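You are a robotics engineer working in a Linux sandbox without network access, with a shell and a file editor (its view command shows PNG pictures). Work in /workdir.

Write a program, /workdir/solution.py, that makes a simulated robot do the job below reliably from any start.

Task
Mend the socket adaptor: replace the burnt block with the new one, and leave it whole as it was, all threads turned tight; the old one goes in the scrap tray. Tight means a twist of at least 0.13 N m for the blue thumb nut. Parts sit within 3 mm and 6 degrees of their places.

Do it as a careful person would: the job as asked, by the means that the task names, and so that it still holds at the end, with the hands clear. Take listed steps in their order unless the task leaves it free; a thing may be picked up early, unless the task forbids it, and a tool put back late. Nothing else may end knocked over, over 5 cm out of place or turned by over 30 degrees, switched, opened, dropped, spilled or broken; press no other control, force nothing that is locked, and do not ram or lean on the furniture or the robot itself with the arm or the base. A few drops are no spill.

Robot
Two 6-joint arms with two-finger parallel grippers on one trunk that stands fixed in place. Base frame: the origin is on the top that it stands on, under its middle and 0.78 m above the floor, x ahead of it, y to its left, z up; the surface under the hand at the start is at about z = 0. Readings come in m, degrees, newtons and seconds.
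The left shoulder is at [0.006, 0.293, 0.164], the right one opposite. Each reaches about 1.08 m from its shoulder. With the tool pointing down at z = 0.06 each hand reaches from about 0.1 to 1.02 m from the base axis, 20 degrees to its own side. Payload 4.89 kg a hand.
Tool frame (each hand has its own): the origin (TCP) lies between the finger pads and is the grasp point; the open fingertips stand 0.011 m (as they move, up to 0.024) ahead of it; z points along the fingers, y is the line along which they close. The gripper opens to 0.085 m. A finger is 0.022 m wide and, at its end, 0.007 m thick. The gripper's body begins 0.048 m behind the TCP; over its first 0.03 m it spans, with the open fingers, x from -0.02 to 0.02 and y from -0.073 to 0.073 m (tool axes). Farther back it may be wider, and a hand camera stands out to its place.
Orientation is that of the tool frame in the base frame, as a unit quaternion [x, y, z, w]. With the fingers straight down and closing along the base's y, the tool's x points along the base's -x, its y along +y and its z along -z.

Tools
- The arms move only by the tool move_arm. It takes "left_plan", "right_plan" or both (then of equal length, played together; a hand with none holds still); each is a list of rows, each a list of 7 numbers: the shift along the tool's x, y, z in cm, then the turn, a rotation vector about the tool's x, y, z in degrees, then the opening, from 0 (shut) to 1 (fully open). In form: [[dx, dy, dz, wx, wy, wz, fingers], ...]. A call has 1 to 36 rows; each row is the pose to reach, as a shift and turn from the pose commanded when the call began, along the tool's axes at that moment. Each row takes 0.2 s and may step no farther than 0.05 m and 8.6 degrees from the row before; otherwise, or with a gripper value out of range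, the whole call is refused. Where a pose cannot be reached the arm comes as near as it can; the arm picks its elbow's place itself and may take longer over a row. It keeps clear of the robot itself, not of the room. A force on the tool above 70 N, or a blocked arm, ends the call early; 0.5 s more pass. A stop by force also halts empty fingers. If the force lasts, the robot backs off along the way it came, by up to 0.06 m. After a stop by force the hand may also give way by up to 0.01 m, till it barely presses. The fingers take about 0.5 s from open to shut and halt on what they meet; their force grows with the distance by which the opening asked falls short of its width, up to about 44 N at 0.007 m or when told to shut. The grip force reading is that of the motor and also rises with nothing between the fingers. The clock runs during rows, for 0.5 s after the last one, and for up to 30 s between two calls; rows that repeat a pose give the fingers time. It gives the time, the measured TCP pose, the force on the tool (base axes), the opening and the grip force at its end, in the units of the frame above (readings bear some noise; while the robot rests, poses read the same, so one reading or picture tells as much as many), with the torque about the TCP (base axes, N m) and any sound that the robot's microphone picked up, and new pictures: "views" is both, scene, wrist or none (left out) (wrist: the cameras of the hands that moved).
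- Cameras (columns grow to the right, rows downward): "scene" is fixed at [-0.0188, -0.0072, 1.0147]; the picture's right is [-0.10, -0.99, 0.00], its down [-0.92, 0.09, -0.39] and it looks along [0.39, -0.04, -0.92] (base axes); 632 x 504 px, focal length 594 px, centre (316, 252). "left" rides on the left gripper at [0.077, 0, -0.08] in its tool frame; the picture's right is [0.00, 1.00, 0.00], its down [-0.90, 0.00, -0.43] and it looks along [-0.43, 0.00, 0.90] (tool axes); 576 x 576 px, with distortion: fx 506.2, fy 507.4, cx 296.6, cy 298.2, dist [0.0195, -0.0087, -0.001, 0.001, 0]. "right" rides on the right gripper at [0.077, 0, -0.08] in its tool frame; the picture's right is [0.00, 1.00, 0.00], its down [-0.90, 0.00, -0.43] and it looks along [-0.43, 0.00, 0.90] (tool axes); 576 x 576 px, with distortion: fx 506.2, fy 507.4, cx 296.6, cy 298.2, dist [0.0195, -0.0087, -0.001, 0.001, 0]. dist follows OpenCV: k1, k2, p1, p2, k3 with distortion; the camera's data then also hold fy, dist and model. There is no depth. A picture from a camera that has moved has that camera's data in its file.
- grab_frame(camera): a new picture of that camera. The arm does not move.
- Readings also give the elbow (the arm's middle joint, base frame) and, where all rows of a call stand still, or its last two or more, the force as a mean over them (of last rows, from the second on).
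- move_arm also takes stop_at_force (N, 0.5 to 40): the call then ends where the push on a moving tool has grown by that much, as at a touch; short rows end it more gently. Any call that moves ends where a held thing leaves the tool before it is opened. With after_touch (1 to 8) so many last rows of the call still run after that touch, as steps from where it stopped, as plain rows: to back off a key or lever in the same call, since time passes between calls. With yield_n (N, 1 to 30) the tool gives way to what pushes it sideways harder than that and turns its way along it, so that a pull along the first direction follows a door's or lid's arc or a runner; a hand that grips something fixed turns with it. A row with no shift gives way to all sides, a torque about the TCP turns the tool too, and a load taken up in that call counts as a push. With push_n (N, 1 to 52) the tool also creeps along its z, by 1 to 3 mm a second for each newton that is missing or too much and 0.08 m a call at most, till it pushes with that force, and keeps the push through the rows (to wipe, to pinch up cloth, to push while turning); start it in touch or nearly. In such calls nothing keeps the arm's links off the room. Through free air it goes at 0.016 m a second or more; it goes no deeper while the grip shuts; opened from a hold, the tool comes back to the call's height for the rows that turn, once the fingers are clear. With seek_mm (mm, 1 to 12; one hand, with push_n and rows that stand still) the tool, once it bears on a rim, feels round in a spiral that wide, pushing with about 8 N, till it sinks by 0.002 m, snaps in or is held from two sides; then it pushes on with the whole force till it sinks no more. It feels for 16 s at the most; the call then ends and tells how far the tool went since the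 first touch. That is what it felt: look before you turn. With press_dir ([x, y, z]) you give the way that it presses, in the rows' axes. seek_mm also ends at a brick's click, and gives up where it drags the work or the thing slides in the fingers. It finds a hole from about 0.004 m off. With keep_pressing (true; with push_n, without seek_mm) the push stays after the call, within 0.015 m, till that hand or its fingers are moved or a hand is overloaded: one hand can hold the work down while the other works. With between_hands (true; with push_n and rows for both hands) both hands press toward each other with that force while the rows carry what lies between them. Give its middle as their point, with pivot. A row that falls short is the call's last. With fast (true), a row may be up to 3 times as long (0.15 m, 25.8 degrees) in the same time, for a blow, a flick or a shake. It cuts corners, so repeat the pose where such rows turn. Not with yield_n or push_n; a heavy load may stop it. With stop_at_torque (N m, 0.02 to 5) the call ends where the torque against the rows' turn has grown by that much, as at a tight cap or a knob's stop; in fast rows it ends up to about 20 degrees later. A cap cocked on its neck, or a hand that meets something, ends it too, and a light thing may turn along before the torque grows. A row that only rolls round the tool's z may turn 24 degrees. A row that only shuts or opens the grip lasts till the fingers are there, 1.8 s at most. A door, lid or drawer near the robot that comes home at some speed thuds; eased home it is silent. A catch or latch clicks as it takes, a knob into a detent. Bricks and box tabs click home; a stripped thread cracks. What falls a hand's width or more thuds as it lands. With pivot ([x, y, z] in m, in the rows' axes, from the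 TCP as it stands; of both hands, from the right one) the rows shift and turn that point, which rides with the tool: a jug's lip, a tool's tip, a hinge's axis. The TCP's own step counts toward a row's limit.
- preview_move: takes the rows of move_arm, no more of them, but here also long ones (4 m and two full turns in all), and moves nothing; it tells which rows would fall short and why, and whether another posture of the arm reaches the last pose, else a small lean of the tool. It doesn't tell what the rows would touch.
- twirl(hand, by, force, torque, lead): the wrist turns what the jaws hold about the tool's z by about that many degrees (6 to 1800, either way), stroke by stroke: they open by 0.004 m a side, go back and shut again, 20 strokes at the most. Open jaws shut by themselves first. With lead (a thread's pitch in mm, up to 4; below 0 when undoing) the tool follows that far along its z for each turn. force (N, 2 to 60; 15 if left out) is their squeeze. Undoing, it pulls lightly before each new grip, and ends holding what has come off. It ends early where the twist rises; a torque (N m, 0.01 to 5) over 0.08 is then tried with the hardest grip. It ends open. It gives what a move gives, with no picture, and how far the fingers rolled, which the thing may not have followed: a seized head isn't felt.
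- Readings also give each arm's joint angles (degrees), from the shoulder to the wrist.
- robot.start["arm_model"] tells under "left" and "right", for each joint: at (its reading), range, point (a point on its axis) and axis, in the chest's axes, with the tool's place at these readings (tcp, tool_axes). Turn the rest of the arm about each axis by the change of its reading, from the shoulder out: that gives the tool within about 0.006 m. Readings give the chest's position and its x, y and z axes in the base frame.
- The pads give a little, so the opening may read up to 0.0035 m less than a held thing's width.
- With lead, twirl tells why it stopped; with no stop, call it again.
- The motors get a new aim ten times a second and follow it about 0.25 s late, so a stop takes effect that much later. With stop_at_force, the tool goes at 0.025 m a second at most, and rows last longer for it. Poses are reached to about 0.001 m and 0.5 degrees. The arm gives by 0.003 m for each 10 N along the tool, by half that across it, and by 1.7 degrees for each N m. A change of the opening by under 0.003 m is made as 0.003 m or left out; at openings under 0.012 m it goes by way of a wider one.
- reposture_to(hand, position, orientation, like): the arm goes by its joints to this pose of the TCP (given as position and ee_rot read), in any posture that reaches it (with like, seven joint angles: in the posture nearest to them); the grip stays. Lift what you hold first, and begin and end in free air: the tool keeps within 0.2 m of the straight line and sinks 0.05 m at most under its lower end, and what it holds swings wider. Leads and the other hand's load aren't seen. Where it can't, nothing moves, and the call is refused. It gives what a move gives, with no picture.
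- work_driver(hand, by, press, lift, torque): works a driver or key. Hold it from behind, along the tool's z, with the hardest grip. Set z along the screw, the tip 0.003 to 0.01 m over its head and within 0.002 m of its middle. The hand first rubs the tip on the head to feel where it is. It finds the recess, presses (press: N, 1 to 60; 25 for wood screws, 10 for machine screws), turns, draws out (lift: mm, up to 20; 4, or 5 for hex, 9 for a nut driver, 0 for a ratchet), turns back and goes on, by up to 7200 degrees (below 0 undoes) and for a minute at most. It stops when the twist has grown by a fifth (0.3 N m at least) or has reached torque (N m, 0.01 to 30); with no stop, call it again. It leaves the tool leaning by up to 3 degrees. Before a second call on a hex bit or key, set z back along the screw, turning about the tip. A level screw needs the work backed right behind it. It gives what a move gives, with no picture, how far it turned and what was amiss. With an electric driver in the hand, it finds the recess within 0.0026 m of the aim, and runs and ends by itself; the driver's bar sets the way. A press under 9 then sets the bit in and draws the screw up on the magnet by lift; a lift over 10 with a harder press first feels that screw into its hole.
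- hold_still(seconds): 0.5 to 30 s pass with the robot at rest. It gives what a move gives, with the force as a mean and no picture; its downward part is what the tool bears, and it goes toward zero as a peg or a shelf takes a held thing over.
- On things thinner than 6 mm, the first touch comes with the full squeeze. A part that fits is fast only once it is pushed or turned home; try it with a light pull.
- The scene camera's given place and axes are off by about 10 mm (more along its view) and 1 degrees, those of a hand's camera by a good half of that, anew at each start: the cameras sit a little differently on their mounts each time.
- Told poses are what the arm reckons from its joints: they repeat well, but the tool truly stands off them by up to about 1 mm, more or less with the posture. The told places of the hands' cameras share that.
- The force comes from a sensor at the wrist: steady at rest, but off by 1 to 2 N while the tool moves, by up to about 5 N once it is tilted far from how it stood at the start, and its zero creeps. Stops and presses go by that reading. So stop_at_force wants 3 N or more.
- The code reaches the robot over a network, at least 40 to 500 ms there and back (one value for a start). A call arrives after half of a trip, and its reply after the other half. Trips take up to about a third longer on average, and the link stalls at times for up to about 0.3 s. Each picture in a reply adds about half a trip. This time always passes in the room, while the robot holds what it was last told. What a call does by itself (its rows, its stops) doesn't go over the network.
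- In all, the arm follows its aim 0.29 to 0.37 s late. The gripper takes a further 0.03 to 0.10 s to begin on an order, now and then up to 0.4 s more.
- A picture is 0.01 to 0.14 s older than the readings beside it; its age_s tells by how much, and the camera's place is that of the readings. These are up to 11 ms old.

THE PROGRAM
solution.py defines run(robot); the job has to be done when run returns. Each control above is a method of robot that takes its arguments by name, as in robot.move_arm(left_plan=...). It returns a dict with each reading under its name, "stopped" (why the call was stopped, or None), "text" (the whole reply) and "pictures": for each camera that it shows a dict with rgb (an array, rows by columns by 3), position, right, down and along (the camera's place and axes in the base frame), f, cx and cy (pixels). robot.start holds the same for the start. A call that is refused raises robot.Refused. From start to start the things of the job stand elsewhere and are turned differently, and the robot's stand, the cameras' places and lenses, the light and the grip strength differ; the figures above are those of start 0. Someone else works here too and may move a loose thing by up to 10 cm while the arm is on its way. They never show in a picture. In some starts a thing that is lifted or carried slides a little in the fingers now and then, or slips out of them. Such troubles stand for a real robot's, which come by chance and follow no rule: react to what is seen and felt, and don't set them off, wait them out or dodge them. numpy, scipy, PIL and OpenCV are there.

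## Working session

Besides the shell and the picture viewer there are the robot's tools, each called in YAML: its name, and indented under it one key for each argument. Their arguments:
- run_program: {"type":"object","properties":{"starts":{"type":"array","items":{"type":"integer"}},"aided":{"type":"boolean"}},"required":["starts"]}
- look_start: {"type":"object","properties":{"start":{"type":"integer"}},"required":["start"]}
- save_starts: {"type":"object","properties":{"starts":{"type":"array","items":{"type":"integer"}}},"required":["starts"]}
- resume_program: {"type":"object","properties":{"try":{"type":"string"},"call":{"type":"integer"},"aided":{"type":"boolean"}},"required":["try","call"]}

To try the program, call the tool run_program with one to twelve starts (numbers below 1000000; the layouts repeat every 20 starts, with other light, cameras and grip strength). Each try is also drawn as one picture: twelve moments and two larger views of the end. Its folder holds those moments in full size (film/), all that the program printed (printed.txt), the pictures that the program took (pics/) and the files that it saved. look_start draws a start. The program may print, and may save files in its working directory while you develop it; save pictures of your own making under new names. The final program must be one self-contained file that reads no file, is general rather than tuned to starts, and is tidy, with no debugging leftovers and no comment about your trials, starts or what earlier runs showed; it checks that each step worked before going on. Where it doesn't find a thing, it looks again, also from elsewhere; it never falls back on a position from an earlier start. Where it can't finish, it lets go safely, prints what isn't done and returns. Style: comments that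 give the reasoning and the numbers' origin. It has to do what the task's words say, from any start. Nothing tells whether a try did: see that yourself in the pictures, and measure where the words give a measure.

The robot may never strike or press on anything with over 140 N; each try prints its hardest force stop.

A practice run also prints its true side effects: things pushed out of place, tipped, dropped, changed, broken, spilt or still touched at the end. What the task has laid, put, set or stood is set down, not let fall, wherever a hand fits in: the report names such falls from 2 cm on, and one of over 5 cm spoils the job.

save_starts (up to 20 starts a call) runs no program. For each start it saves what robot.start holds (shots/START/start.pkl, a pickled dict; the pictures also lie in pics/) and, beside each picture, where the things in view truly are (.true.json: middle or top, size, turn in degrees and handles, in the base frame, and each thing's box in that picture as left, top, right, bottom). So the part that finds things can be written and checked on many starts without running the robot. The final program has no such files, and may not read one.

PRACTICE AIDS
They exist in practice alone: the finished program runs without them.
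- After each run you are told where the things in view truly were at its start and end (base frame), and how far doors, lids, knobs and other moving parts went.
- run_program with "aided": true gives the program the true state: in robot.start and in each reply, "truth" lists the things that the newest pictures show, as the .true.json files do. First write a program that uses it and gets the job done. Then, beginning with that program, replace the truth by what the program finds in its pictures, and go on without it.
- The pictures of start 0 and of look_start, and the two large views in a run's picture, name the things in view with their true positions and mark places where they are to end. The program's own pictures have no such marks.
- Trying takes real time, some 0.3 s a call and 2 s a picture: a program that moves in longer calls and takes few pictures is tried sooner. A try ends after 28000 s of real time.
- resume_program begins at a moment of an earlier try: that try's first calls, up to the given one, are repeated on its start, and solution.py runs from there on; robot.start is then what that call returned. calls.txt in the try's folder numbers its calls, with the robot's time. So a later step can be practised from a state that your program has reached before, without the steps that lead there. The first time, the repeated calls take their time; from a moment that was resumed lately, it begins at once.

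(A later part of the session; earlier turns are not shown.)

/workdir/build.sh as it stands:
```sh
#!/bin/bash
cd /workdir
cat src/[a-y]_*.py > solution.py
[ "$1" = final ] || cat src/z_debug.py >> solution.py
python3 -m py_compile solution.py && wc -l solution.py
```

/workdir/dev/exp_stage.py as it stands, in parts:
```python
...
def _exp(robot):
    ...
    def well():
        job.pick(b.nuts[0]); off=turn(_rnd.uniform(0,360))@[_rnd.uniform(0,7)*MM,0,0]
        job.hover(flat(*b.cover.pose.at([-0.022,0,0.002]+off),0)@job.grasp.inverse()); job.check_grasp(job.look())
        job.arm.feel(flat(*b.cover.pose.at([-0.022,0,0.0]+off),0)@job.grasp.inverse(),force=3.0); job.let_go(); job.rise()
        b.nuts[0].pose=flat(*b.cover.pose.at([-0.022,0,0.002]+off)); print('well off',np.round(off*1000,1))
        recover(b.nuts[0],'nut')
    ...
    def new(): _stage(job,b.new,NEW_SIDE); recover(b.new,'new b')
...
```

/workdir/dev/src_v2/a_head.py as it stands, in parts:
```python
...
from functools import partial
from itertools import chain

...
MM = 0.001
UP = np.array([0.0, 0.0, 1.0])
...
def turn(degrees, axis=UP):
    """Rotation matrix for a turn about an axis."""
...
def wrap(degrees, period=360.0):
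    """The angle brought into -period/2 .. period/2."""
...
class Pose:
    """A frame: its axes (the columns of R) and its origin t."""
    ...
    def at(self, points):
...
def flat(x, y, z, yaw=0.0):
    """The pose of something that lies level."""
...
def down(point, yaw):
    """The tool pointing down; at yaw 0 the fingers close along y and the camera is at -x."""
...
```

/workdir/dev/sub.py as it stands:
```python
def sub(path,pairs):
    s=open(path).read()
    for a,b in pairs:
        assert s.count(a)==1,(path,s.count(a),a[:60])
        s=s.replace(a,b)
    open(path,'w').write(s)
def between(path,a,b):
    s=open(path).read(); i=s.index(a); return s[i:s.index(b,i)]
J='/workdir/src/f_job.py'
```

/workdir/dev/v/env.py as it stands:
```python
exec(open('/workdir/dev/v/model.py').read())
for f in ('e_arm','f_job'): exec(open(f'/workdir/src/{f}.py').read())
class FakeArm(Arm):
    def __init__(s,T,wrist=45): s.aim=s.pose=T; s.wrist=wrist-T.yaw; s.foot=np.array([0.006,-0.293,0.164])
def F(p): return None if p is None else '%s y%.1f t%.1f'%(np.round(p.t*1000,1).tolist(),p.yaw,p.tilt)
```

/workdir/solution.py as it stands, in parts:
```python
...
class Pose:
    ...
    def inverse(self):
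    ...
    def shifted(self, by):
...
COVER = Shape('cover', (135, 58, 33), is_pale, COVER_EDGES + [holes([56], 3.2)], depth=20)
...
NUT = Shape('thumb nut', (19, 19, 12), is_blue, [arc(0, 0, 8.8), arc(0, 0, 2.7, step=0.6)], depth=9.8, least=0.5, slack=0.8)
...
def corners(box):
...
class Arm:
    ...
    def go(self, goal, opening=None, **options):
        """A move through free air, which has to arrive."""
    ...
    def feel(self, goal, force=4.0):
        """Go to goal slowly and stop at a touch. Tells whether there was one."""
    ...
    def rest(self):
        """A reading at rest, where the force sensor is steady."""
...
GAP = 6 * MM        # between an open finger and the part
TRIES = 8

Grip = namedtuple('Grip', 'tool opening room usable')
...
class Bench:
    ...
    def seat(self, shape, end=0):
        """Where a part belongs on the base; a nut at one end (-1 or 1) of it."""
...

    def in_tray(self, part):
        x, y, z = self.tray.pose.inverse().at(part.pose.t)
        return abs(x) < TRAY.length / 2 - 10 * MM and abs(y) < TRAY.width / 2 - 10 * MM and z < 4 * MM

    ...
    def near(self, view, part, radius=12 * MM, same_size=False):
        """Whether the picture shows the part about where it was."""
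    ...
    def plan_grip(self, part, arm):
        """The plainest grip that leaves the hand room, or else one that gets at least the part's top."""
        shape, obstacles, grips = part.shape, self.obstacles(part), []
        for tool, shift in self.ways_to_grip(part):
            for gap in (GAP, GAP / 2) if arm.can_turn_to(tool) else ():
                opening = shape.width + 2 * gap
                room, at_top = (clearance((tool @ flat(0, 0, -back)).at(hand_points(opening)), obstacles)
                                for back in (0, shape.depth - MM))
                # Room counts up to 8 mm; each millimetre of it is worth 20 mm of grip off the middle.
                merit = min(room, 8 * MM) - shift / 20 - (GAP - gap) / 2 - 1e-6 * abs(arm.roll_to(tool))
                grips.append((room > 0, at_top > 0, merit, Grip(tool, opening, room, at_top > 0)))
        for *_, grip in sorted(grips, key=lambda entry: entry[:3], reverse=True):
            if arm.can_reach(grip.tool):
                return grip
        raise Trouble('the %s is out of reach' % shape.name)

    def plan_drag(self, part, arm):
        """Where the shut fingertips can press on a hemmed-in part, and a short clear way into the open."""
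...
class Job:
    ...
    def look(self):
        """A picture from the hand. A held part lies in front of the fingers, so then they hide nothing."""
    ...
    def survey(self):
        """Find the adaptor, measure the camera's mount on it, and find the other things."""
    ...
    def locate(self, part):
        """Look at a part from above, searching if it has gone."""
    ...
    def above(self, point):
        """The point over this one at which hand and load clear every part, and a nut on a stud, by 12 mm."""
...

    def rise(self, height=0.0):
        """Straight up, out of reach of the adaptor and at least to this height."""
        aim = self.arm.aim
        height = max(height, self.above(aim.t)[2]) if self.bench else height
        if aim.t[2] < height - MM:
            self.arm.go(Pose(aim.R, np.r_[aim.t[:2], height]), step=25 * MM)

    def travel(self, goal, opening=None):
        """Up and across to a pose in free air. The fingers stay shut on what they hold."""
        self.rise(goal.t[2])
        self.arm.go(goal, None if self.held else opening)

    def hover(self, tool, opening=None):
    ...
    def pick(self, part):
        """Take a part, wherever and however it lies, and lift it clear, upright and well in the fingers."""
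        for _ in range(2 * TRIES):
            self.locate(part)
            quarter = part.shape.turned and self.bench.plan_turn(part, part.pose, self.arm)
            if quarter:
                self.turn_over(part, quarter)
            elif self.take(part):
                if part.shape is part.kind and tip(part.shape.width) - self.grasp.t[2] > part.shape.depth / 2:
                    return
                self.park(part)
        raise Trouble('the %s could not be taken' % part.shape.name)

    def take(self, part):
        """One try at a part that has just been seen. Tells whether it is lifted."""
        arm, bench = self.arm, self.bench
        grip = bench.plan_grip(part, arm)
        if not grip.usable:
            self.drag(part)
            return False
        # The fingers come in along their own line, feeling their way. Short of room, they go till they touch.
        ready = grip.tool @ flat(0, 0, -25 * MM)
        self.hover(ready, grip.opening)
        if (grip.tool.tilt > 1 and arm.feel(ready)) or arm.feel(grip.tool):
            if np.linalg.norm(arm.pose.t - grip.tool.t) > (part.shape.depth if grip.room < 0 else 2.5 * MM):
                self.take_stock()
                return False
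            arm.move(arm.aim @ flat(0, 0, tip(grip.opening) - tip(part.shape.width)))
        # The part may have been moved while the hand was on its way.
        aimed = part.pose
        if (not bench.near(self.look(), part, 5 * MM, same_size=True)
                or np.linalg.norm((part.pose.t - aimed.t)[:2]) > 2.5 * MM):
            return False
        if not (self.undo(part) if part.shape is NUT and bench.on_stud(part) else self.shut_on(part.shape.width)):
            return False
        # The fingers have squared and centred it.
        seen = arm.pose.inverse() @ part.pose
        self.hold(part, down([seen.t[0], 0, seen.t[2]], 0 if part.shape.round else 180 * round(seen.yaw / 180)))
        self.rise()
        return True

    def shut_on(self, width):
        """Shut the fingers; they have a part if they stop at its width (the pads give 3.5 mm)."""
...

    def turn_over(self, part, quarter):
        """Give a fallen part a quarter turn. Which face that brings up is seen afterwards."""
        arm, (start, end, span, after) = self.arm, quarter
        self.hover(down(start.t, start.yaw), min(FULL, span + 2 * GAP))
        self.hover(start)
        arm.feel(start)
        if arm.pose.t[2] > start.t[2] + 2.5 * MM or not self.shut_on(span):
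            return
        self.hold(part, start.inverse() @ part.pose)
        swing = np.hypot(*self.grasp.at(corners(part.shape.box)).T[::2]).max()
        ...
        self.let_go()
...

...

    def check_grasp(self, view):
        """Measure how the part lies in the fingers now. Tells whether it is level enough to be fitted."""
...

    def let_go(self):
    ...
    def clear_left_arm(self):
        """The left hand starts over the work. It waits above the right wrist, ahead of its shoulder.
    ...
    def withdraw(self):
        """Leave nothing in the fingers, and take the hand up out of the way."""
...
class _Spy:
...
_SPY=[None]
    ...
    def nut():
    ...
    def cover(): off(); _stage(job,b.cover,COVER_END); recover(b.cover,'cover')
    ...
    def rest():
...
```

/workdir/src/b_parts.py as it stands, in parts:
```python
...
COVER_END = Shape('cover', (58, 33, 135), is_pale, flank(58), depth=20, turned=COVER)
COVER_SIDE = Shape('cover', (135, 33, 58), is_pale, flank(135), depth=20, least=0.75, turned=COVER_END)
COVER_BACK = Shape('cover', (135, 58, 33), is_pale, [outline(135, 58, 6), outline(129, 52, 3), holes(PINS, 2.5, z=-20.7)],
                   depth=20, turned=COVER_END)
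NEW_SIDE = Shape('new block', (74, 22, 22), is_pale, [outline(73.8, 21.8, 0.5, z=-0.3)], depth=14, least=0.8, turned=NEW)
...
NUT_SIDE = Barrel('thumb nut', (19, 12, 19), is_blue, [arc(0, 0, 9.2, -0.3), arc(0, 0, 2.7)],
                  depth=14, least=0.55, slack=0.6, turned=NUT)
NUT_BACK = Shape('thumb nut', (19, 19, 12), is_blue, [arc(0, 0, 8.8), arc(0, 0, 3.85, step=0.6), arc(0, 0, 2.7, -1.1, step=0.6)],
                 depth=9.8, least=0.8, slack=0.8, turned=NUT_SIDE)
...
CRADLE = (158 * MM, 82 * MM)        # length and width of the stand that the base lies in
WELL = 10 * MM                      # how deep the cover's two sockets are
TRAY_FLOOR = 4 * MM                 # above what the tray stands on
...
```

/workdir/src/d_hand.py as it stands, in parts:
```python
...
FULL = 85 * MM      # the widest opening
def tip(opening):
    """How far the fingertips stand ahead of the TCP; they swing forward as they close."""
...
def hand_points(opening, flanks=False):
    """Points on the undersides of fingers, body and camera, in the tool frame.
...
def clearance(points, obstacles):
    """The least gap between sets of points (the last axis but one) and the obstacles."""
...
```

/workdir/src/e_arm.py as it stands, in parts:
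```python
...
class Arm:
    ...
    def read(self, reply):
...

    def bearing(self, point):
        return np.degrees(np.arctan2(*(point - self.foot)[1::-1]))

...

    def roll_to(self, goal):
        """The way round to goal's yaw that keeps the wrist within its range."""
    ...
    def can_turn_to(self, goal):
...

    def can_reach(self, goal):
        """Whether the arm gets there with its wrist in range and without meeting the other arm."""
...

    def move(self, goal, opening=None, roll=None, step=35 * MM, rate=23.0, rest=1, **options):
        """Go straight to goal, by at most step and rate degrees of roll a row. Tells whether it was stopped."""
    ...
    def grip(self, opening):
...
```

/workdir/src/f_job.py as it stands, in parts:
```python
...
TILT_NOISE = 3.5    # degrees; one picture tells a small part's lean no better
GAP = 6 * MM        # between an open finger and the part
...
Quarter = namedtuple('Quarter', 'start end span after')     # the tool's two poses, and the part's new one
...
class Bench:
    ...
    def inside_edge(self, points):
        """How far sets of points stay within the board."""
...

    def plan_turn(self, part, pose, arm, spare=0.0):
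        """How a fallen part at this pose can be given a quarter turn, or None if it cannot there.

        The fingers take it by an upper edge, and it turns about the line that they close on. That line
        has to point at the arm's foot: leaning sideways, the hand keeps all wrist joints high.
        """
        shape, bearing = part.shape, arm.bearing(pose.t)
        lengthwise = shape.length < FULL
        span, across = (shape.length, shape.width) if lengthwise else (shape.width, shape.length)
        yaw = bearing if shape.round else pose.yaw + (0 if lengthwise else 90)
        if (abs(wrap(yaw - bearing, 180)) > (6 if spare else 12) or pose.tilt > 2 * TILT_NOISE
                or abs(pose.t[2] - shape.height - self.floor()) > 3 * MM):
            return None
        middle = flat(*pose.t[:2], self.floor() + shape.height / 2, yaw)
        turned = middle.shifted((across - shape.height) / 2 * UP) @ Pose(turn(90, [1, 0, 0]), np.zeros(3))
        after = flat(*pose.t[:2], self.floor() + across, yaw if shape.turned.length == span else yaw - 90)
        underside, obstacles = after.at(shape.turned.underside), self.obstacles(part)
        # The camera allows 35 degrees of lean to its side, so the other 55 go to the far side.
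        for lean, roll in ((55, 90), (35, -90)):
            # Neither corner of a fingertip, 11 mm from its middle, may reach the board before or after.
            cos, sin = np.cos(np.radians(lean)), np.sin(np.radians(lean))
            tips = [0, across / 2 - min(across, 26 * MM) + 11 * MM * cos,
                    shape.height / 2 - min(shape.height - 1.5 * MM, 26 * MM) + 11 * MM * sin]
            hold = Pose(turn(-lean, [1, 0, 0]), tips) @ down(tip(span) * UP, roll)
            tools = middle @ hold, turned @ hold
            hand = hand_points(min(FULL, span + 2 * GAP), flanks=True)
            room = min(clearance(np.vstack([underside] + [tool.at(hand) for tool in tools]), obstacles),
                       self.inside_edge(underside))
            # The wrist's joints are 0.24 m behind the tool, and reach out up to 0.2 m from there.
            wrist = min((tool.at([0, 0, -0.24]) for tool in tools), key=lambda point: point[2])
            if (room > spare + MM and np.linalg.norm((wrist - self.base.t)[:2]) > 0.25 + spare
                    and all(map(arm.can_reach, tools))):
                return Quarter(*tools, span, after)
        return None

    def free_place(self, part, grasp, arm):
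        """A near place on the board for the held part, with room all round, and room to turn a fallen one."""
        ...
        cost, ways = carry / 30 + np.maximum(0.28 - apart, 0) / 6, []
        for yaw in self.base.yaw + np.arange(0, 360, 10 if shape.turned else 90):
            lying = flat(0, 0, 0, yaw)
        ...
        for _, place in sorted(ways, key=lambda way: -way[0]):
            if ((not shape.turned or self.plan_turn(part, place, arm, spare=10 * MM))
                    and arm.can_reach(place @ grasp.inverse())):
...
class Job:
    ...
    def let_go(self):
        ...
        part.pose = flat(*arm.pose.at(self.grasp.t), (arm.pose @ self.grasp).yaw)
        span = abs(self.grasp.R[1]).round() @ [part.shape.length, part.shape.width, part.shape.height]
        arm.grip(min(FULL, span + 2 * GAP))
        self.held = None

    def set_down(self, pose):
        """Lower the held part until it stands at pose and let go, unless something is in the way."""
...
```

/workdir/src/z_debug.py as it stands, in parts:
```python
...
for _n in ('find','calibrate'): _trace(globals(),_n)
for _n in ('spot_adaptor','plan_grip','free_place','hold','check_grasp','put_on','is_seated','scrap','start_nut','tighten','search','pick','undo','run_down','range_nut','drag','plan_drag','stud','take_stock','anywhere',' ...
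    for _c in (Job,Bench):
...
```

```bash
cd /workdir && python3 - <<'E'
exec(open('/workdir/dev/sub.py').read())
A='/workdir/src/e_arm.py'
sub(A,[(between(A,"    def bearing(self","    def roll_to("),'''    def swing(self, point):
        """The shoulder's angle with the wrist over this point; the wrist lies 0.134 m left of the arm's plane."""
        x, y, _ = point - self.foot
        return np.degrees(np.arctan2(y, x) - np.arcsin(min(1.0, 0.134 / np.hypot(x, y))))

    def wrist_joints(self, tool):
        """Where the three joints of the wrist are with the tool at this pose (lengths from the arm's model)."""
        last = tool.at([0, 0, -0.242])
        left = turn(self.swing(last)) @ [0, 1, 0]
        back = np.cross(left, tool.R[:, 2])
        middle = last + 0.1 * back / np.linalg.norm(back)
        return np.array([middle - 0.127 * left, middle, last])

    def wrist_at(self, goal, roll):
        """The wrist's angle after rolling to goal; the shoulder's swing adds to it."""
        return self.wrist + wrap(self.swing(goal.t) - self.swing(self.aim.t)) - roll

'''),
(between(A,"    def can_reach(","    def move("),'''    def can_reach(self, goal, *further):
        """Whether the arm gets there, and on, with its wrist in range and without meeting the robot itself."""
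        halfway = down((self.aim.t + goal.t) / 2, self.aim.yaw + self.roll_to(goal) / 2)
        plan = self.plan([(pose, self.opening) for pose in (halfway, goal, *further)])
        return self.can_turn_to(goal) and 'fall short' not in self.robot.preview_move(**plan)['text']

''')])
sub(J,[(between(J,"    def plan_turn(self","    def free_place("),'''    def plan_turn(self, part, pose, arm, spare=0.0):
        """How a fallen part at this pose can be given a quarter turn, or None if it cannot there.

        The fingers take it by an upper edge, and it turns about the line that they close on.
        """
        shape, floor, obstacles = part.shape, self.floor(), self.obstacles(part)
        if pose.tilt > 2 * TILT_NOISE or abs(pose.t[2] - shape.height - floor) > 3 * MM:
            return None
        span, across, yaws = shape.length, shape.width, range(0, 180, 30) if shape.round else [pose.yaw]
        if span > FULL:
            span, across, yaws = across, span, [pose.yaw + 90]
        hand = hand_points(min(FULL, span + 2 * GAP), flanks=True)
        # The camera allows 35 degrees of lean to its side, so the other 55 go to the far side.
        for yaw, (lean, roll) in product(yaws, ((55, 90), (35, -90))):
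            # Neither corner of a fingertip, 11 mm from its middle, may reach the board before or after.
            tips = [0, across / 2 - min(across, 26 * MM) + 11 * MM * np.cos(np.radians(lean)),
                    shape.height / 2 - min(shape.height - 1.5 * MM, 26 * MM) + 11 * MM * np.sin(np.radians(lean))]
            hold = Pose(turn(-lean, [1, 0, 0]), tips) @ down(tip(span) * UP, roll)
            start = flat(*pose.t[:2], floor + shape.height / 2, yaw) @ hold
            end = Pose(turn(yaw) @ turn(90, [1, 0, 0]), np.r_[pose.t[:2], floor + across / 2]) @ hold
            after = flat(*pose.t[:2], floor + across, yaw if shape.turned.length == span else yaw - 90)
            # The wrist's joints are 0.06 m thick round their middles.
            joints = np.vstack([arm.wrist_joints(start), arm.wrist_joints(end)])
            if min(clearance(joints, obstacles), joints[:, 2].min() - floor) < 0.075 + spare:
                continue
            underside = after.at(shape.turned.underside)
            room = clearance(np.vstack([underside, start.at(hand), end.at(hand)]), obstacles)
            if (min(room, self.inside_edge(underside)) > MM + spare
                    and arm.can_reach(down(start.t + 0.1 * UP, start.yaw), start, end)):
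                return Quarter(start, end, span, after)
        return None

'''),
("np.arange(0, 360, 10 if shape.turned else 90)","np.arange(0, 360, 45 if shape.turned else 90)"),
("spare=10 * MM))","spare=5 * MM))"),
(between(J,"        span = abs(self.grasp.R[1])","        self.held = None\n\n    def set_down"),'''        span = [part.shape.length, part.shape.width, part.shape.height][np.argmax(abs(self.grasp.R[1]))]
        arm.grip(min(FULL, span + 2 * GAP))
''')])
sub('/workdir/src/a_head.py',[("from itertools import chain","from itertools import chain, product")])
E
cat > dev/v/place.py <<'E'
exec(open('/workdir/dev/v/env.py').read())
import time
class FA(Arm):
    def __init__(s,T): s.aim=s.pose=T; s.foot=np.array([0.06,-0.42,0.164]); s.wrist=s.swing(T.t)-T.yaw
    def can_reach(s,*g): return s.can_turn_to(g[0])
for (bx,by) in ((0.335,0.04),(0.285,-0.01),(0.335,0.14)):
    b=Bench(flat(bx,by,0.063,90),np.array([0.06,0.28,0.164])); fl=b.floor()
    b.board=flat(bx+0.01,by-0.06,fl,90); b.new.pose=flat(bx-0.02,by-0.185,fl+.022,90); b.tray.pose=flat(bx+.085,by-0.185,fl+.028,90)
    def park(p,shape=None,at=None):
        if shape: p.shape=shape
        arm=FA(down(np.r_[p.pose.t[:2],.15],p.pose.yaw-90)); g=down([0,0,tip(p.shape.width)-p.shape.depth],0); t0=time.time()
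        try: pl=b.free_place(p,g,arm)
        except Trouble as e: print('  none',time.time()-t0); return None
        q=p.shape.turned and b.plan_turn(p,pl,arm)
        print('  ',p.shape.name,p.shape.height,F(Pose(pl.R,pl.t-[bx,by,0])),q and (round(q.start.tilt),round(q.start.yaw)),'%.1fs'%(time.time()-t0))
        return pl
    for p in b.nuts+[b.cover,b.plate]: p.pose=park(p)
    for p,shapes in ((b.nuts[0],(NUT_SIDE,NUT_BACK)),(b.new,(NEW_SIDE,)),(b.cover,(COVER_BACK,COVER_END,COVER_SIDE))):
        for sh in shapes: park(p,sh)
        p.shape=p.kind
    print()
E
sed -n 1,12p dev/v/t1.py | cut -c1-200; python3 dev/v/place.py
```

```text
import pickle,sys,time,glob
for f in ('a_head','b_parts','c_vision','d_hand'): exec(open(f'/workdir/src/{f}.py').read())
np.set_printoptions(precision=4,suppress=True,linewidth=200)
def load(n): return pickle.load(open('/workdir/runs/'+n+'.pkl','rb'))
def draw(view,shape,pose,im=None,col=(255,0,255)):
    im=np.clip(view.rgb,0,255).astype(np.uint8).copy() if im is None else im
    for p in view.project(pose.at(shape.points)):
        if abs(p).max()<3000: cv2.circle(im,(int(round(p[0]*16)),int(round(p[1]*16))),10,col,-1,cv2.LINE_AA,4)
    return im
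ANY=[.01,.01,.01,.03,.03,.1]
def view_of(d,mount):
    T=Pose(Rotation.from_quat(d['q']).as_matrix(),d['p'])
   thumb nut 0.012 [-120.0, -60.0, 21.0] y-0.0 t0.0 None 1.1s
   thumb nut 0.012 [-120.0, 30.0, 21.0] y-0.0 t0.0 None 1.0s
   cover 0.033 [130.0, 0.0, 42.0] y90.0 t0.0 None 1.0s
   guard plate 0.008 [-120.0, -170.0, 17.0] y90.0 t0.0 None 1.0s
   thumb nut 0.019 [-120.0, -50.0, 28.0] y-0.0 t0.0 (35, -90) 2.1s
   thumb nut 0.012 [-120.0, -60.0, 21.0] y-90.0 t0.0 (35, -90) 2.1s
   new block 0.022 [-30.0, -190.0, 31.0] y90.0 t0.0 (55, 180) 2.2s
   cover 0.033 [130.0, 0.0, 42.0] y-90.0 t0.0 (35, -90) 2.3s
   cover 0.135 [120.0, 0.0, 144.0] y180.0 t0.0 (55, -90) 2.9s
   cover 0.058 [130.0, 0.0, 67.0] y90.0 t0.0 (55, -90) 2.3s

   thumb nut 0.012 [-120.0, -60.0, 21.0] y-0.0 t0.0 None 1.1s
   thumb nut 0.012 [-120.0, 30.0, 21.0] y-0.0 t0.0 None 1.1s
   cover 0.033 [130.0, 0.0, 42.0] y90.0 t0.0 None 1.2s
   guard plate 0.008 [-120.0, -170.0, 17.0] y90.0 t0.0 None 1.2s
   thumb nut 0.019 [-120.0, -50.0, 28.0] y-0.0 t0.0 (35, -90) 2.3s
   thumb nut 0.012 [-120.0, -60.0, 21.0] y-90.0 t0.0 (35, -90) 2.5s
   new block 0.022 [-30.0, -190.0, 31.0] y90.0 t0.0 (55, 180) 2.3s
   cover 0.033 [130.0, 0.0, 42.0] y-90.0 t0.0 (35, -90) 2.4s
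   cover 0.135 [120.0, 0.0, 144.0] y180.0 t0.0 (55, -90) 2.9s
   cover 0.058 [130.0, 0.0, 67.0] y90.0 t0.0 (55, -90) 2.3s

   thumb nut 0.012 [-120.0, -100.0, 21.0] y-0.0 t0.0 None 1.1s
   thumb nut 0.012 [-100.0, -190.0, 21.0] y-0.0 t0.0 None 1.1s
   cover 0.033 [130.0, 0.0, 42.0] y90.0 t0.0 None 1.2s
   guard plate 0.008 [-120.0, 10.0, 17.0] y90.0 t0.0 None 1.1s
   thumb nut 0.019 [-120.0, -110.0, 28.0] y45.0 t0.0 (35, -45) 2.4s
   thumb nut 0.012 [-120.0, -100.0, 21.0] y-90.0 t0.0 (55, 90) 2.3s
   new block 0.022 [-50.0, -240.0, 31.0] y-0.0 t0.0 (35, -90) 2.2s
   cover 0.033 [130.0, 0.0, 42.0] y-90.0 t0.0 (35, -90) 2.5s
   cover 0.135 [120.0, 0.0, 144.0] y180.0 t0.0 (55, -90) 3.0s
   cover 0.058 [130.0, 0.0, 67.0] y90.0 t0.0 (55, -90) 2.3s
```

```bash
cd /workdir && cat > dev/exp_well.py <<'E'

# ---- well pinch experiment (development only) ----
import random as _rnd
def _exp(robot):
    _rnd.seed()
    job=Job(robot); job.clear_left_arm(); job.survey(); b=job.bench; arm=job.arm; nut=b.nuts[0]
    job.pick(nut); centre=b.cover.pose.at([-0.022,0,0.002])
    def put():
        off=turn(_rnd.uniform(0,360))@[_rnd.uniform(0,7)*MM,0,0]
        tool=down(centre+off+(tip(NUT.width)-1.5*MM)*UP,arm.aim.yaw)
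        job.hover(tool); arm.feel(tool,force=3.0); job.let_go(); job.rise(); nut.pose=flat(*(centre+off))
    put()
    for trial in range(12):
        mode=trial%3
        job.locate(nut); off=nut.pose.t-centre
        base=np.degrees(np.arctan2(off[1],off[0]))+(0 if trial%2 else 90)
        yaw=min((base,base+180),key=lambda y:abs(arm.wrist_at(down(centre,y),arm.roll_to(down(centre,y)))))
        tool=down(nut.pose.t+(tip(NUT.width)-5*MM)*UP,yaw)
        job.hover(tool,0.028); arm.rest(); z0=arm.force[2]; arm.feel(tool,force=3.0); arm.rest(); zt=arm.pose.t[2]; f0=arm.force[2]-z0
        if mode==1: arm.move(arm.aim.shifted(0.6*MM*UP))
        if mode==2: arm.move(arm.aim.shifted(-0.8*MM*UP))
        log=[]
        for o in (25,22,19,16):
            arm.grip(o*MM); log.append('%.1f/%.1f/%.1f'%(arm.width*1000,arm.force[2]-z0,(arm.pose.t[2]-zt)*1000))
        ok=arm.width>16.7*MM
        if ok:
            arm.grip(0.0); log.append('shut %.1f'%(arm.width*1000)); ok=arm.width>15*MM
        if ok:
            job.hold(nut,down([0,0,tip(NUT.width)-2*MM],0))
            try: job.rise(); log.append('lifted'); put()
            except Slipped: job.held=None; log.append('SLIP')
        else: arm.grip(0.028); job.rise()
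        print('mode',mode,'tangential' if trial%2 else 'radial','off %.1f'%(np.hypot(*off[:2])*1000),'touch %.1f f%.1f'%((zt-tip(.028)-b.cover.pose.t[2])*1000,f0),*log)
    job.withdraw()
_run=_exp
E
./build.sh && cat dev/exp_well.py >> solution.py
```

```text
1527 solution.py
```

run_program:
  starts: [123,124]
  aided: true

```text
start 123: the program ran to its end; ended at 369 s after 261 calls; force stops 0; side effects: none; picture: runs/021_start123/film.png
truly, at the start (base frame, m): new block middle [0.315, -0.145, 0.02], turned -90.0 degrees; socket adaptor cover middle [0.335, 0.04, 0.079], turned -90.0 degrees; blue thumb nut middle [0.335, 0.096, 0.102], turned -90.0 degrees; blue thumb nut middle [0.335, -0.016, 0.102], turned -90.0 degrees; scrap tray top [0.42, -0.145, 0.013], turned -90.0 degrees; spray head middle [0.624, -0.415, 0.111], turned 152.0 degrees; spray trigger middle [0.657, -0.433, 0.162], turned to -0.0 degrees (shut 0.0, open 20.0); heat dial middle [0.674, -0.214, 0.101], turned to 0.0 degrees (shut 0.0, open 270.0); leaflet middle [0.63, 0.15, 0.133], turned -90.0 degrees; red iron middle [0.692, -0.171, 0.129], turned 150.0 degrees; purple spray bottle middle [0.621, -0.414, 0.081], turned 152.0 degrees; scrap tray middle [0.42, -0.145, 0.023], turned -90.0 degrees; socket adaptor base middle [0.335, 0.04, 0.06], turned -90.0 degrees
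truly, at the end (base frame, m): new block middle [0.315, -0.145, 0.02], turned -90.0 degrees; red guard plate middle [0.336, 0.041, 0.079], turned -90.0 degrees; socket adaptor cover middle [0.336, 0.041, 0.08], turned -90.0 degrees; blue thumb nut middle [0.336, 0.097, 0.102], turned -90.0 degrees; blue thumb nut middle [0.339, 0.013, 0.092], turned 50.0 degrees; burnt block middle [0.336, 0.041, 0.064], turned -90.0 degrees; socket adaptor base middle [0.336, 0.041, 0.06], turned -90.0 degrees; socket repair board middle [0.345, -0.02, 0.028], turned -90.0 degrees; scrap tray middle [0.42, -0.145, 0.023], turned -90.0 degrees; leaflet middle [0.63, 0.15, 0.133], turned -90.0 degrees
truly, parts that move: spray trigger turns from 0 (shut) to 20 (open) degrees: -0 at the start, -0 to -0 on the way, -0 at the end; heat dial turns from 0 (shut) to 270 (open) degrees: 0 at the start, 0 to 0 on the way, 0 at the end
mode 0 radial off 3.0 touch 0.6 f1.3 26.0/0.8/0.2 22.0/1.2/0.3 19.2/1.0/0.4 16.4/6.4/2.3
mode 1 tangential off 2.8 touch 0.7 f0.7 23.2/0.6/0.4 23.2/0.5/0.4 19.2/0.1/0.4 14.9/4.8/2.2
mode 2 radial off 2.5 touch 0.8 f1.3 25.2/3.4/0.1 22.0/3.8/0.2 18.8/3.9/0.3 14.9/6.7/2.1
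mode 0 tangential off 2.5 touch 0.7 f1.1 24.0/1.8/0.3 20.8/0.9/0.4 17.2/4.4/0.9 14.4/6.9/2.3
mode 1 radial off 2.6 touch 0.7 f1.6 25.2/1.3/0.3 22.4/1.3/0.5 19.6/1.6/0.7 16.4/3.8/2.0
mode 2 tangential off 3.8 touch 0.8 f0.5 23.6/4.0/0.3 20.4/3.5/0.4 17.2/5.7/1.3 14.0/7.4/2.3
mode 0 radial off 3.7 touch 0.8 f1.5 25.2/1.6/0.2 22.4/2.0/0.4 19.2/4.0/0.5 16.4/6.9/2.0
mode 1 tangential off 4.5 touch 0.7 f1.2 25.2/1.3/0.2 22.4/1.0/0.3 17.2/3.3/1.5 17.2/3.3/1.5 shut 0.0
mode 2 radial off 4.7 touch 0.6 f1.0 25.2/3.4/0.1 22.0/3.5/0.4 19.2/2.8/0.5 16.4/6.9/2.1
mode 0 tangential off 5.1 touch 0.8 f1.4 25.2/1.4/0.2 22.4/1.2/0.4 19.2/1.2/0.5 16.4/6.0/1.8
mode 1 radial off 5.2 touch 0.5 f0.8 25.2/1.0/0.2 22.4/1.0/0.3 19.6/0.7/0.4 14.0/5.7/2.4
mode 2 tangential off 7.0 touch 0.9 f1.0 24.8/3.5/0.1 20.8/3.6/0.3 18.0/4.0/0.8 15.2/8.9/2.0
calls 242 clock 368.8 wall 1148 began 03:14:51

start 124: the program ran to its end; ended at 364 s after 270 calls; force stops 0; side effects: none; picture: runs/021_start124/film.png
truly, at the start (base frame, m): new block middle [0.315, -0.095, 0.02], turned -90.0 degrees; socket adaptor cover middle [0.335, 0.09, 0.079], turned -90.0 degrees; blue thumb nut middle [0.335, 0.146, 0.102], turned -90.0 degrees; blue thumb nut middle [0.335, 0.034, 0.102], turned -90.0 degrees; scrap tray top [0.42, -0.095, 0.013], turned -90.0 degrees; heat dial middle [0.674, -0.164, 0.101], turned to 0.0 degrees (shut 0.0, open 270.0); red iron middle [0.692, -0.121, 0.129], turned 150.0 degrees; spray head middle [0.624, -0.365, 0.111], turned 152.0 degrees; spray trigger middle [0.657, -0.383, 0.162], turned to -0.0 degrees (shut 0.0, open 20.0); leaflet middle [0.63, 0.2, 0.133], turned -90.0 degrees; scrap tray middle [0.42, -0.095, 0.023], turned -90.0 degrees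; purple spray bottle middle [0.621, -0.364, 0.081], turned 152.0 degrees; socket repair board middle [0.345, 0.03, 0.028], turned -90.0 degrees; socket adaptor base middle [0.335, 0.09, 0.06], turned -90.0 degrees
truly, at the end (base frame, m): new block middle [0.315, -0.095, 0.02], turned -90.0 degrees; red guard plate middle [0.336, 0.089, 0.079], turned -90.0 degrees; socket adaptor cover middle [0.336, 0.09, 0.08], turned -90.0 degrees; blue thumb nut middle [0.336, 0.146, 0.102], turned -90.0 degrees; blue thumb nut middle [0.34, 0.074, 0.092], turned 47.0 degrees; burnt block middle [0.336, 0.089, 0.064], turned -90.0 degrees; scrap tray top [0.42, -0.095, 0.013], turned -90.0 degrees; socket adaptor base middle [0.336, 0.09, 0.06], turned -90.0 degrees; socket repair board middle [0.345, 0.03, 0.028], turned -90.0 degrees; scrap tray middle [0.42, -0.095, 0.023], turned -90.0 degrees; leaflet middle [0.63, 0.2, 0.133], turned -90.0 degrees
truly, parts that move: heat dial turns from 0 (shut) to 270 (open) degrees: 0 at the start, 0 to 0 on the way, 0 at the end; spray trigger turns from 0 (shut) to 20 (open) degrees: -0 at the start, -0 to -0 on the way, -0 at the end
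mode 0 radial off 1.1 touch 0.5 f0.6 24.9/0.7/0.1 21.6/-0.2/0.1 18.9/0.1/0.1 14.4/4.0/2.2
mode 1 tangential off 3.4 touch -0.0 f0.6 25.5/0.2/0.2 22.5/-0.2/0.3 19.5/-0.7/0.4 16.8/4.5/2.6 shut 0.0
mode 2 radial off 4.1 touch -0.0 f1.6 25.2/4.1/0.5 22.5/4.3/0.6 19.2/4.1/0.8 16.5/7.5/2.4
mode 0 tangential off 6.9 touch 0.2 f0.8 25.2/0.9/0.2 22.5/0.5/0.3 19.2/2.8/0.4 15.6/6.9/2.4
mode 1 radial off 6.9 touch 0.2 f1.2 25.2/1.0/0.8 22.5/0.9/0.8 19.2/0.8/0.7 16.5/3.9/2.2
mode 2 tangential off 5.9 touch 0.1 f0.9 24.3/3.8/0.3 20.4/3.4/0.5 20.4/3.6/0.5 15.9/7.8/2.3
mode 0 radial off 6.9 touch 0.3 f1.1 24.9/0.9/0.2 21.9/1.0/0.1 18.9/0.4/0.2 15.6/5.8/2.0
mode 1 tangential off 5.9 touch 0.2 f0.4 24.9/0.8/0.2 21.9/0.5/0.3 18.9/1.1/0.6 15.9/4.6/2.4
mode 2 radial off 6.1 touch -0.0 f1.0 25.2/3.0/0.1 21.9/2.9/0.2 19.2/3.1/0.4 15.9/7.0/2.1
mode 0 tangential off 5.9 touch 0.4 f0.5 25.2/0.5/0.2 22.5/0.5/0.3 19.2/2.4/0.5 16.5/5.8/1.8
mode 1 radial off 6.4 touch -0.0 f0.7 25.2/0.8/0.2 22.5/0.4/0.4 19.2/0.0/0.5 16.5/4.0/2.4
mode 2 tangential off 7.2 touch 0.2 f0.8 25.5/3.1/0.1 21.3/3.8/0.3 17.1/6.1/1.6 13.2/8.1/2.3
calls 251 clock 364.0 wall 1126 began 03:14:51
```

```bash
cd /workdir && cat > dev/exp_well.py <<'E'

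# ---- well corner grip experiment (development only) ----
import random as _rnd
def _exp(robot):
    _rnd.seed()
    job=Job(robot); job.clear_left_arm(); job.survey(); b=job.bench; arm=job.arm; nut=b.nuts[0]
    job.pick(nut); centre=b.cover.pose.at([-0.022,0,0.002])
    def put(dz=0):
        off=turn(_rnd.uniform(0,360))@[_rnd.uniform(3,7)*MM,0,0]
        tool=flat(*(centre+off+dz*UP),(arm.pose@job.grasp).yaw)@job.grasp.inverse()
        job.hover(tool); arm.feel(tool,force=3.0); job.let_go(); job.rise(); job.travel(down(arm.aim.t,arm.aim.yaw)); nut.pose=flat(*(centre+off))
    put(0.009)
    for trial in range(8):
        job.locate(nut); b.near(job.look(),b.cover); centre=b.cover.pose.at([-0.022,0,0]); centre[2]=b.seat(COVER).t[2]+0.002
        log=['off %.1f'%(np.hypot(*(nut.pose.t-centre)[:2])*1000)]
        if np.hypot(*(nut.pose.t-centre)[:2])>0.7*MM:
            tool=down(nut.pose.t+tip(0)*UP,arm.aim.yaw); job.hover(tool,0.0); arm.feel(tool.shifted(-4*MM*UP))
            arm.move(arm.aim.shifted((centre-nut.pose.t)*[1,1,0]),step=2*MM,push_n=5.0); nut.pose=flat(*centre); job.rise()
            job.locate(nut); b.near(job.look(),b.cover); centre=b.cover.pose.at([-0.022,0,0]); centre[2]=b.seat(COVER).t[2]+0.002
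            log.append('-> %.1f'%(np.hypot(*(nut.pose.t-centre)[:2])*1000))
        lean=(35,45)[trial%2]; opening=(21.5,20.5)[trial//2%2]*MM
        # leaning toward +x of the cover; the lowest corner 6 mm under the rim
        c,s=np.cos(np.radians(lean)),np.sin(np.radians(lean))
        frame=flat(*centre,b.base.yaw)
        tool=frame@Pose(turn(lean,[0,1,0]),[-11*MM*c+(1.5*MM if lean==35 else 0),0,-8*MM+11*MM*s])@down(tip(NUT.width)*UP,0)
        job.hover(down(tool.t,tool.yaw),opening); job.hover(tool); arm.go(tool.shifted(14*MM*UP)); w=arm.width
        t=arm.feel(tool,force=3.0); arm.rest(); z0=arm.force.copy(); zt=arm.pose.t[2]
        log.append('lean %d w%.1f touch %s corner %.1f'%(lean,w*1000,t,(arm.pose.t[2]-tool.t[2])*1000-6))
        arm.grip(0.0); log.append('shut %.1f dz%.1f F%s'%(arm.width*1000,(arm.pose.t[2]-zt)*1000,np.round(arm.force-z0,1)))
        if arm.width>15*MM:
            job.hold(nut,arm.pose.inverse()@frame)
            try: job.rise(); job.look(); log.append('lifted %s'%_SPY[0].n); put(0.007)
            except Slipped: job.held=None; log.append('SLIP')
        else: arm.grip(0.024); job.rise()
        print(*log)
    job.withdraw()
_run=_exp
E
./build.sh && cat dev/exp_well.py >> solution.py
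```

```text
1527 solution.py
```

run_program:
  starts: [125,126]
  aided: true

```text
start 125: the program ran to its end; ended at 365 s after 303 calls; force stops 0; side effects: none; picture: runs/022_start125/film.png
truly, at the start (base frame, m): new block middle [0.315, -0.095, 0.02], turned -90.0 degrees; socket adaptor cover middle [0.335, 0.09, 0.079], turned -90.0 degrees; blue thumb nut middle [0.335, 0.146, 0.102], turned -90.0 degrees; blue thumb nut middle [0.335, 0.034, 0.102], turned -90.0 degrees; scrap tray top [0.42, -0.095, 0.013], turned -90.0 degrees; heat dial middle [0.674, -0.163, 0.101], turned to 0.0 degrees (shut 0.0, open 270.0); red iron middle [0.692, -0.121, 0.129], turned 150.0 degrees; spray head middle [0.624, -0.365, 0.111], turned 152.0 degrees; leaflet middle [0.63, 0.2, 0.133], turned -90.0 degrees; spray trigger middle [0.657, -0.383, 0.162], turned to -0.0 degrees (shut 0.0, open 20.0); scrap tray middle [0.42, -0.095, 0.023], turned -90.0 degrees; purple spray bottle middle [0.621, -0.363, 0.081], turned 152.0 degrees; socket adaptor base middle [0.335, 0.09, 0.06], turned -90.0 degrees; socket repair board middle [0.345, 0.03, 0.028], turned -90.0 degrees
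truly, at the end (base frame, m): new block middle [0.315, -0.095, 0.02], turned -90.0 degrees; red guard plate middle [0.336, 0.09, 0.079], turned -90.0 degrees; socket adaptor cover middle [0.336, 0.091, 0.08], turned -90.0 degrees; blue thumb nut middle [0.336, 0.147, 0.102], turned -90.0 degrees; blue thumb nut middle [0.33, 0.066, 0.092], turned 68.0 degrees; scrap tray top [0.42, -0.095, 0.013], turned -90.0 degrees; socket adaptor base middle [0.336, 0.091, 0.06], turned -90.0 degrees; socket repair board middle [0.345, 0.03, 0.028], turned -90.0 degrees; scrap tray middle [0.42, -0.095, 0.023], turned -90.0 degrees; leaflet middle [0.63, 0.2, 0.133], turned -90.0 degrees
truly, parts that move: heat dial turns from 0 (shut) to 270 (open) degrees: 0 at the start, 0 to 0 on the way, 0 at the end; spray trigger turns from 0 (shut) to 20 (open) degrees: -0 at the start, -0 to -0 on the way, -0 at the end
off 5.2 -> 2.1 lean 35 w22.1 touch False corner -6.1 shut 17.6 dz0.0 F[0.1 0.  0.2] lifted 88
off 4.3 -> 2.2 lean 45 w22.1 touch False corner -5.6 shut 17.6 dz0.0 F[0.2 0.2 0.8] lifted 115
off 7.0 -> 5.5 lean 35 w20.7 touch True corner 2.1 shut 0.0 dz0.0 F[ 0.   0.1 -1.1]
off 1.5 -> 0.6 lean 45 w20.7 touch False corner -5.8 shut 17.6 dz0.0 F[0.  0.1 0.2] lifted 165
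off 3.5 -> 2.9 lean 35 w22.1 touch False corner -6.2 shut 17.6 dz0.0 F[-0.2 -0.2  0. ] lifted 192
off 6.2 -> 2.9 lean 45 w22.1 touch False corner -5.7 shut 17.6 dz0.0 F[ 0.  -0.1 -0.1] lifted 220
off 4.7 -> 2.1 lean 35 w20.7 touch False corner -6.4 shut 17.6 dz0.0 F[-0.1  0.1 -0.1] lifted 247
off 4.7 -> 2.2 lean 45 w20.7 touch False corner -6.3 shut 17.6 dz0.1 F[0.  0.  0.2] lifted 274
calls 280 clock 365.1 wall 565 began 03:36:45

start 126: the program ran to its end; ended at 466 s after 304 calls; force stops 0; side effects: none; picture: runs/022_start126/film.png
truly, at the start (base frame, m): new block middle [0.315, -0.145, 0.02], turned -90.0 degrees; socket adaptor cover middle [0.335, 0.04, 0.079], turned -90.0 degrees; blue thumb nut middle [0.335, 0.096, 0.102], turned -90.0 degrees; blue thumb nut middle [0.335, -0.016, 0.102], turned -90.0 degrees; scrap tray top [0.42, -0.145, 0.013], turned -90.0 degrees; leaflet middle [0.63, 0.15, 0.133], turned -90.0 degrees; heat dial middle [0.674, -0.214, 0.101], turned to 0.0 degrees (shut 0.0, open 270.0); spray head middle [0.624, -0.415, 0.111], turned 152.0 degrees; red iron middle [0.692, -0.171, 0.129], turned 150.0 degrees; scrap tray middle [0.42, -0.145, 0.023], turned -90.0 degrees; purple spray bottle middle [0.621, -0.414, 0.081], turned 152.0 degrees; iron plug middle [0.935, 0.242, 0.085], turned -81.0 degrees; iron cord middle [0.855, 0.067, 0.079]; hanging socket middle [0.915, 0.244, 0.044], turned -81.0 degrees; socket adaptor base middle [0.335, 0.04, 0.06], turned -90.0 degrees; socket repair board middle [0.345, -0.02, 0.028], turned -90.0 degrees
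truly, at the end (base frame, m): new block middle [0.315, -0.145, 0.02], turned -90.0 degrees; red guard plate middle [0.335, 0.039, 0.079], turned -90.0 degrees; socket adaptor cover middle [0.335, 0.039, 0.08], turned -90.0 degrees; blue thumb nut middle [0.335, 0.095, 0.102], turned -90.0 degrees; blue thumb nut middle [0.331, 0.017, 0.092], turned 67.0 degrees; burnt block middle [0.335, 0.039, 0.064], turned -90.0 degrees; scrap tray top [0.42, -0.145, 0.013], turned -90.0 degrees; socket adaptor base middle [0.335, 0.039, 0.06], turned -90.0 degrees; socket repair board middle [0.345, -0.02, 0.028], turned -90.0 degrees; scrap tray middle [0.42, -0.145, 0.023], turned -90.0 degrees; leaflet middle [0.63, 0.15, 0.133], turned -90.0 degrees
truly, parts that move: heat dial turns from 0 (shut) to 270 (open) degrees: 0 at the start, 0 to 0 on the way, 0 at the end
off 6.3 -> 2.2 lean 35 w22.0 touch False corner -6.4 shut 18.0 dz0.0 F[ 0.  -0.1  0.4] lifted 88
off 6.6 -> 3.3 lean 45 w22.0 touch True corner 0.3 shut 17.6 dz0.1 F[0.2 0.3 0.1] lifted 116
off 7.0 -> 5.2 lean 35 w20.9 touch True corner 2.0 shut 0.0 dz0.0 F[ 0.4 -0.2 -0.8]
off 4.6 -> 2.2 lean 45 w20.9 touch False corner -6.1 shut 17.6 dz-0.1 F[-0.1  0.1  0.3] lifted 166
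off 3.5 -> 2.3 lean 35 w22.0 touch False corner -5.7 shut 17.6 dz0.0 F[-0.2 -0.6  0.2] lifted 193
off 6.5 -> 2.6 lean 45 w22.0 touch False corner -6.4 shut 17.6 dz0.0 F[-0.1  0.2  0. ] lifted 220
off 2.3 -> 2.2 lean 35 w20.9 touch False corner -6.0 shut 17.6 dz0.0 F[ 0.  -0.2  0.3] lifted 247
off 7.2 -> 2.3 lean 45 w20.9 touch False corner -6.2 shut 17.6 dz0.0 F[-0.1 -0.2  0.2] lifted 275
calls 281 clock 465.5 wall 647 began 03:36:45
```

```bash
cd /workdir && python3 - <<'E'
exec(open('/workdir/dev/sub.py').read())
sub(J,[
('''    def in_tray(self, part):''','''    def socket_of(self, part):
        """For a nut that stands in a socket of the cover: its pose in the middle there, x toward the other one."""
        for end in (0, 180):
            middle = self.cover.pose @ flat(0, 0, 0, end) @ flat(-SOCKET, 0, NUT.height - WELL)
            x, y, z = part.pose.t - middle.t
            if part.shape.round and np.hypot(x, y) < 12 * MM and abs(z) < 4 * MM:
                return middle
        return None

    def in_tray(self, part):'''),
("for back in (0, shape.depth - MM))","for back in (0, shape.depth - PINCH))"),
("TRIES = 8\n","PINCH = 4.5 * MM    # the rounded fingertips slide off a part that they overlap by less\nTRIES = 8\n"),
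(between(J,"    def rise(self","    def travel("),'''    def rise(self, height=0.0):
        """Straight up, out of reach of the adaptor and at least to this height. A leaning hand comes upright."""
        arm = self.arm
        height = max(height, self.above(arm.aim.t)[2]) if self.bench else height
        if arm.aim.t[2] < height - MM:
            arm.go(Pose(arm.aim.R, np.r_[arm.aim.t[:2], height]), step=25 * MM)
        if arm.aim.tilt > 20:
            arm.go(down(arm.aim.t, arm.aim.yaw))

'''),
('''            elif self.take(part):
                if part.shape is part.kind and tip(part.shape.width) - self.grasp.t[2] > part.shape.depth / 2:
''','''            elif self.take_from_socket(part) if self.bench.socket_of(part) else self.take(part):
                if part.shape is part.kind and tip(part.shape.width) - self.grasp.t[2] > 0.7 * part.shape.depth:
'''),
("            self.drag(part)\n","            self.drag(part, *bench.plan_drag(part, arm))\n"),
("(part.shape.depth if grip.room < 0 else 2.5 * MM)","(part.shape.depth - PINCH + MM if grip.room < 0 else 2.5 * MM)"),
(between(J,"    def turn_over(self","    def check_grasp("),'''    def lean_in(self, tool, opening, width):
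        """Come down with the hand leaning, and shut. Tells whether the fingers have something of this width."""
        self.hover(down(tool.t, tool.yaw), opening)
        self.hover(tool)
        self.arm.feel(tool, force=3.0)
        return self.arm.pose.t[2] < tool.t[2] + 2.5 * MM and self.shut_on(width)

    def take_from_socket(self, nut):
        """A nut stands only 2 mm out of a socket. Once it is in the middle, the fingers' corners fit in beside it."""
        arm, bench = self.arm, self.bench
        bench.near(self.look(), bench.cover, 4 * MM)
        middle = bench.socket_of(nut)
        if middle is None:
            return False
        shift = (middle.t - nut.pose.t) * [1, 1, 0]
        if np.linalg.norm(shift) > 2.7 * MM:
            self.drag(nut, down(nut.pose.t + tip(0) * UP, arm.aim.yaw), 1.2 * shift)    # the pads lag behind
            return False
        # Leaning by 35 degrees, the lower corners come 6 mm under the rim, 1.5 mm from the middle.
        tips = middle @ Pose(turn(35, [0, 1, 0]), np.array([-7.5, 0, -1.7]) * MM)
        tools = (tips @ down(tip(NUT.width) * UP, yaw) for yaw in (0, 180))
        tool = next((way for way in tools if arm.can_reach(down(way.t + 0.03 * UP, way.yaw), way)), None)
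        if tool is None or not self.lean_in(tool, NUT.width + 3 * MM, NUT.width):
            return False
        # With the hand upright again it hangs aslant, as low as a level nut held by its top 2.5 mm.
        self.hold(nut, down((tip(NUT.width) - 2.5 * MM) * UP, 0))
        self.rise()
        return True

    def turn_over(self, part, quarter):
        """Give a fallen part a quarter turn. Which face that brings up is seen afterwards."""
        arm, (start, end, span, after) = self.arm, quarter
        if self.lean_in(start, min(FULL, span + 2 * GAP), span):
            self.hold(part, start.inverse() @ part.pose)
            swing = np.hypot(*self.grasp.at(corners(part.shape.box)).T[::2]).max()
            for tool in (start, end):
                arm.go(Pose(tool.R, np.r_[tool.t[:2], self.bench.floor() + swing + 15 * MM]), step=20 * MM)
            arm.feel(end.shifted(-5 * MM * UP), force=3.0)
            self.let_go()
            part.shape, part.pose, part.may_have_fallen = part.shape.turned, after, True
        self.rise()

    def drag(self, part, tool, shift):
        """Draw a part along with the shut fingertips: they grip its top better than its underside grips."""
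        self.hover(tool, 0.0)
        self.arm.feel(tool.shifted(-4 * MM * UP))
        self.arm.move(self.arm.aim, rest=4, push_n=6.0)
        self.arm.move(self.arm.aim.shifted(shift), step=3 * MM, push_n=6.0)
        part.pose = part.pose.shifted(shift)
        self.rise()

'''),
])
sub('/workdir/src/b_parts.py',[("WELL = 10 * MM                      # how deep the cover's two sockets are","SOCKET, WELL = 22 * MM, 10 * MM     # from the middle of the cover to either socket, and their depth")])
sub('/workdir/dev/exp_stage.py',[("job.arm.feel(flat(*b.cover.pose.at([-0.022,0,0.0]+off),0)","job.arm.feel(flat(*b.cover.pose.at([-0.022,0,0.009]+off),0)")])
sub('/workdir/src/z_debug.py',[("'take','turn_over'","'take','take_from_socket','lean_in','turn_over'")])
E
./build.sh && (cat dev/exp_stage.py; echo "TESTS=['well','cover','coverside']") >> solution.py
```

```text
1564 solution.py
```

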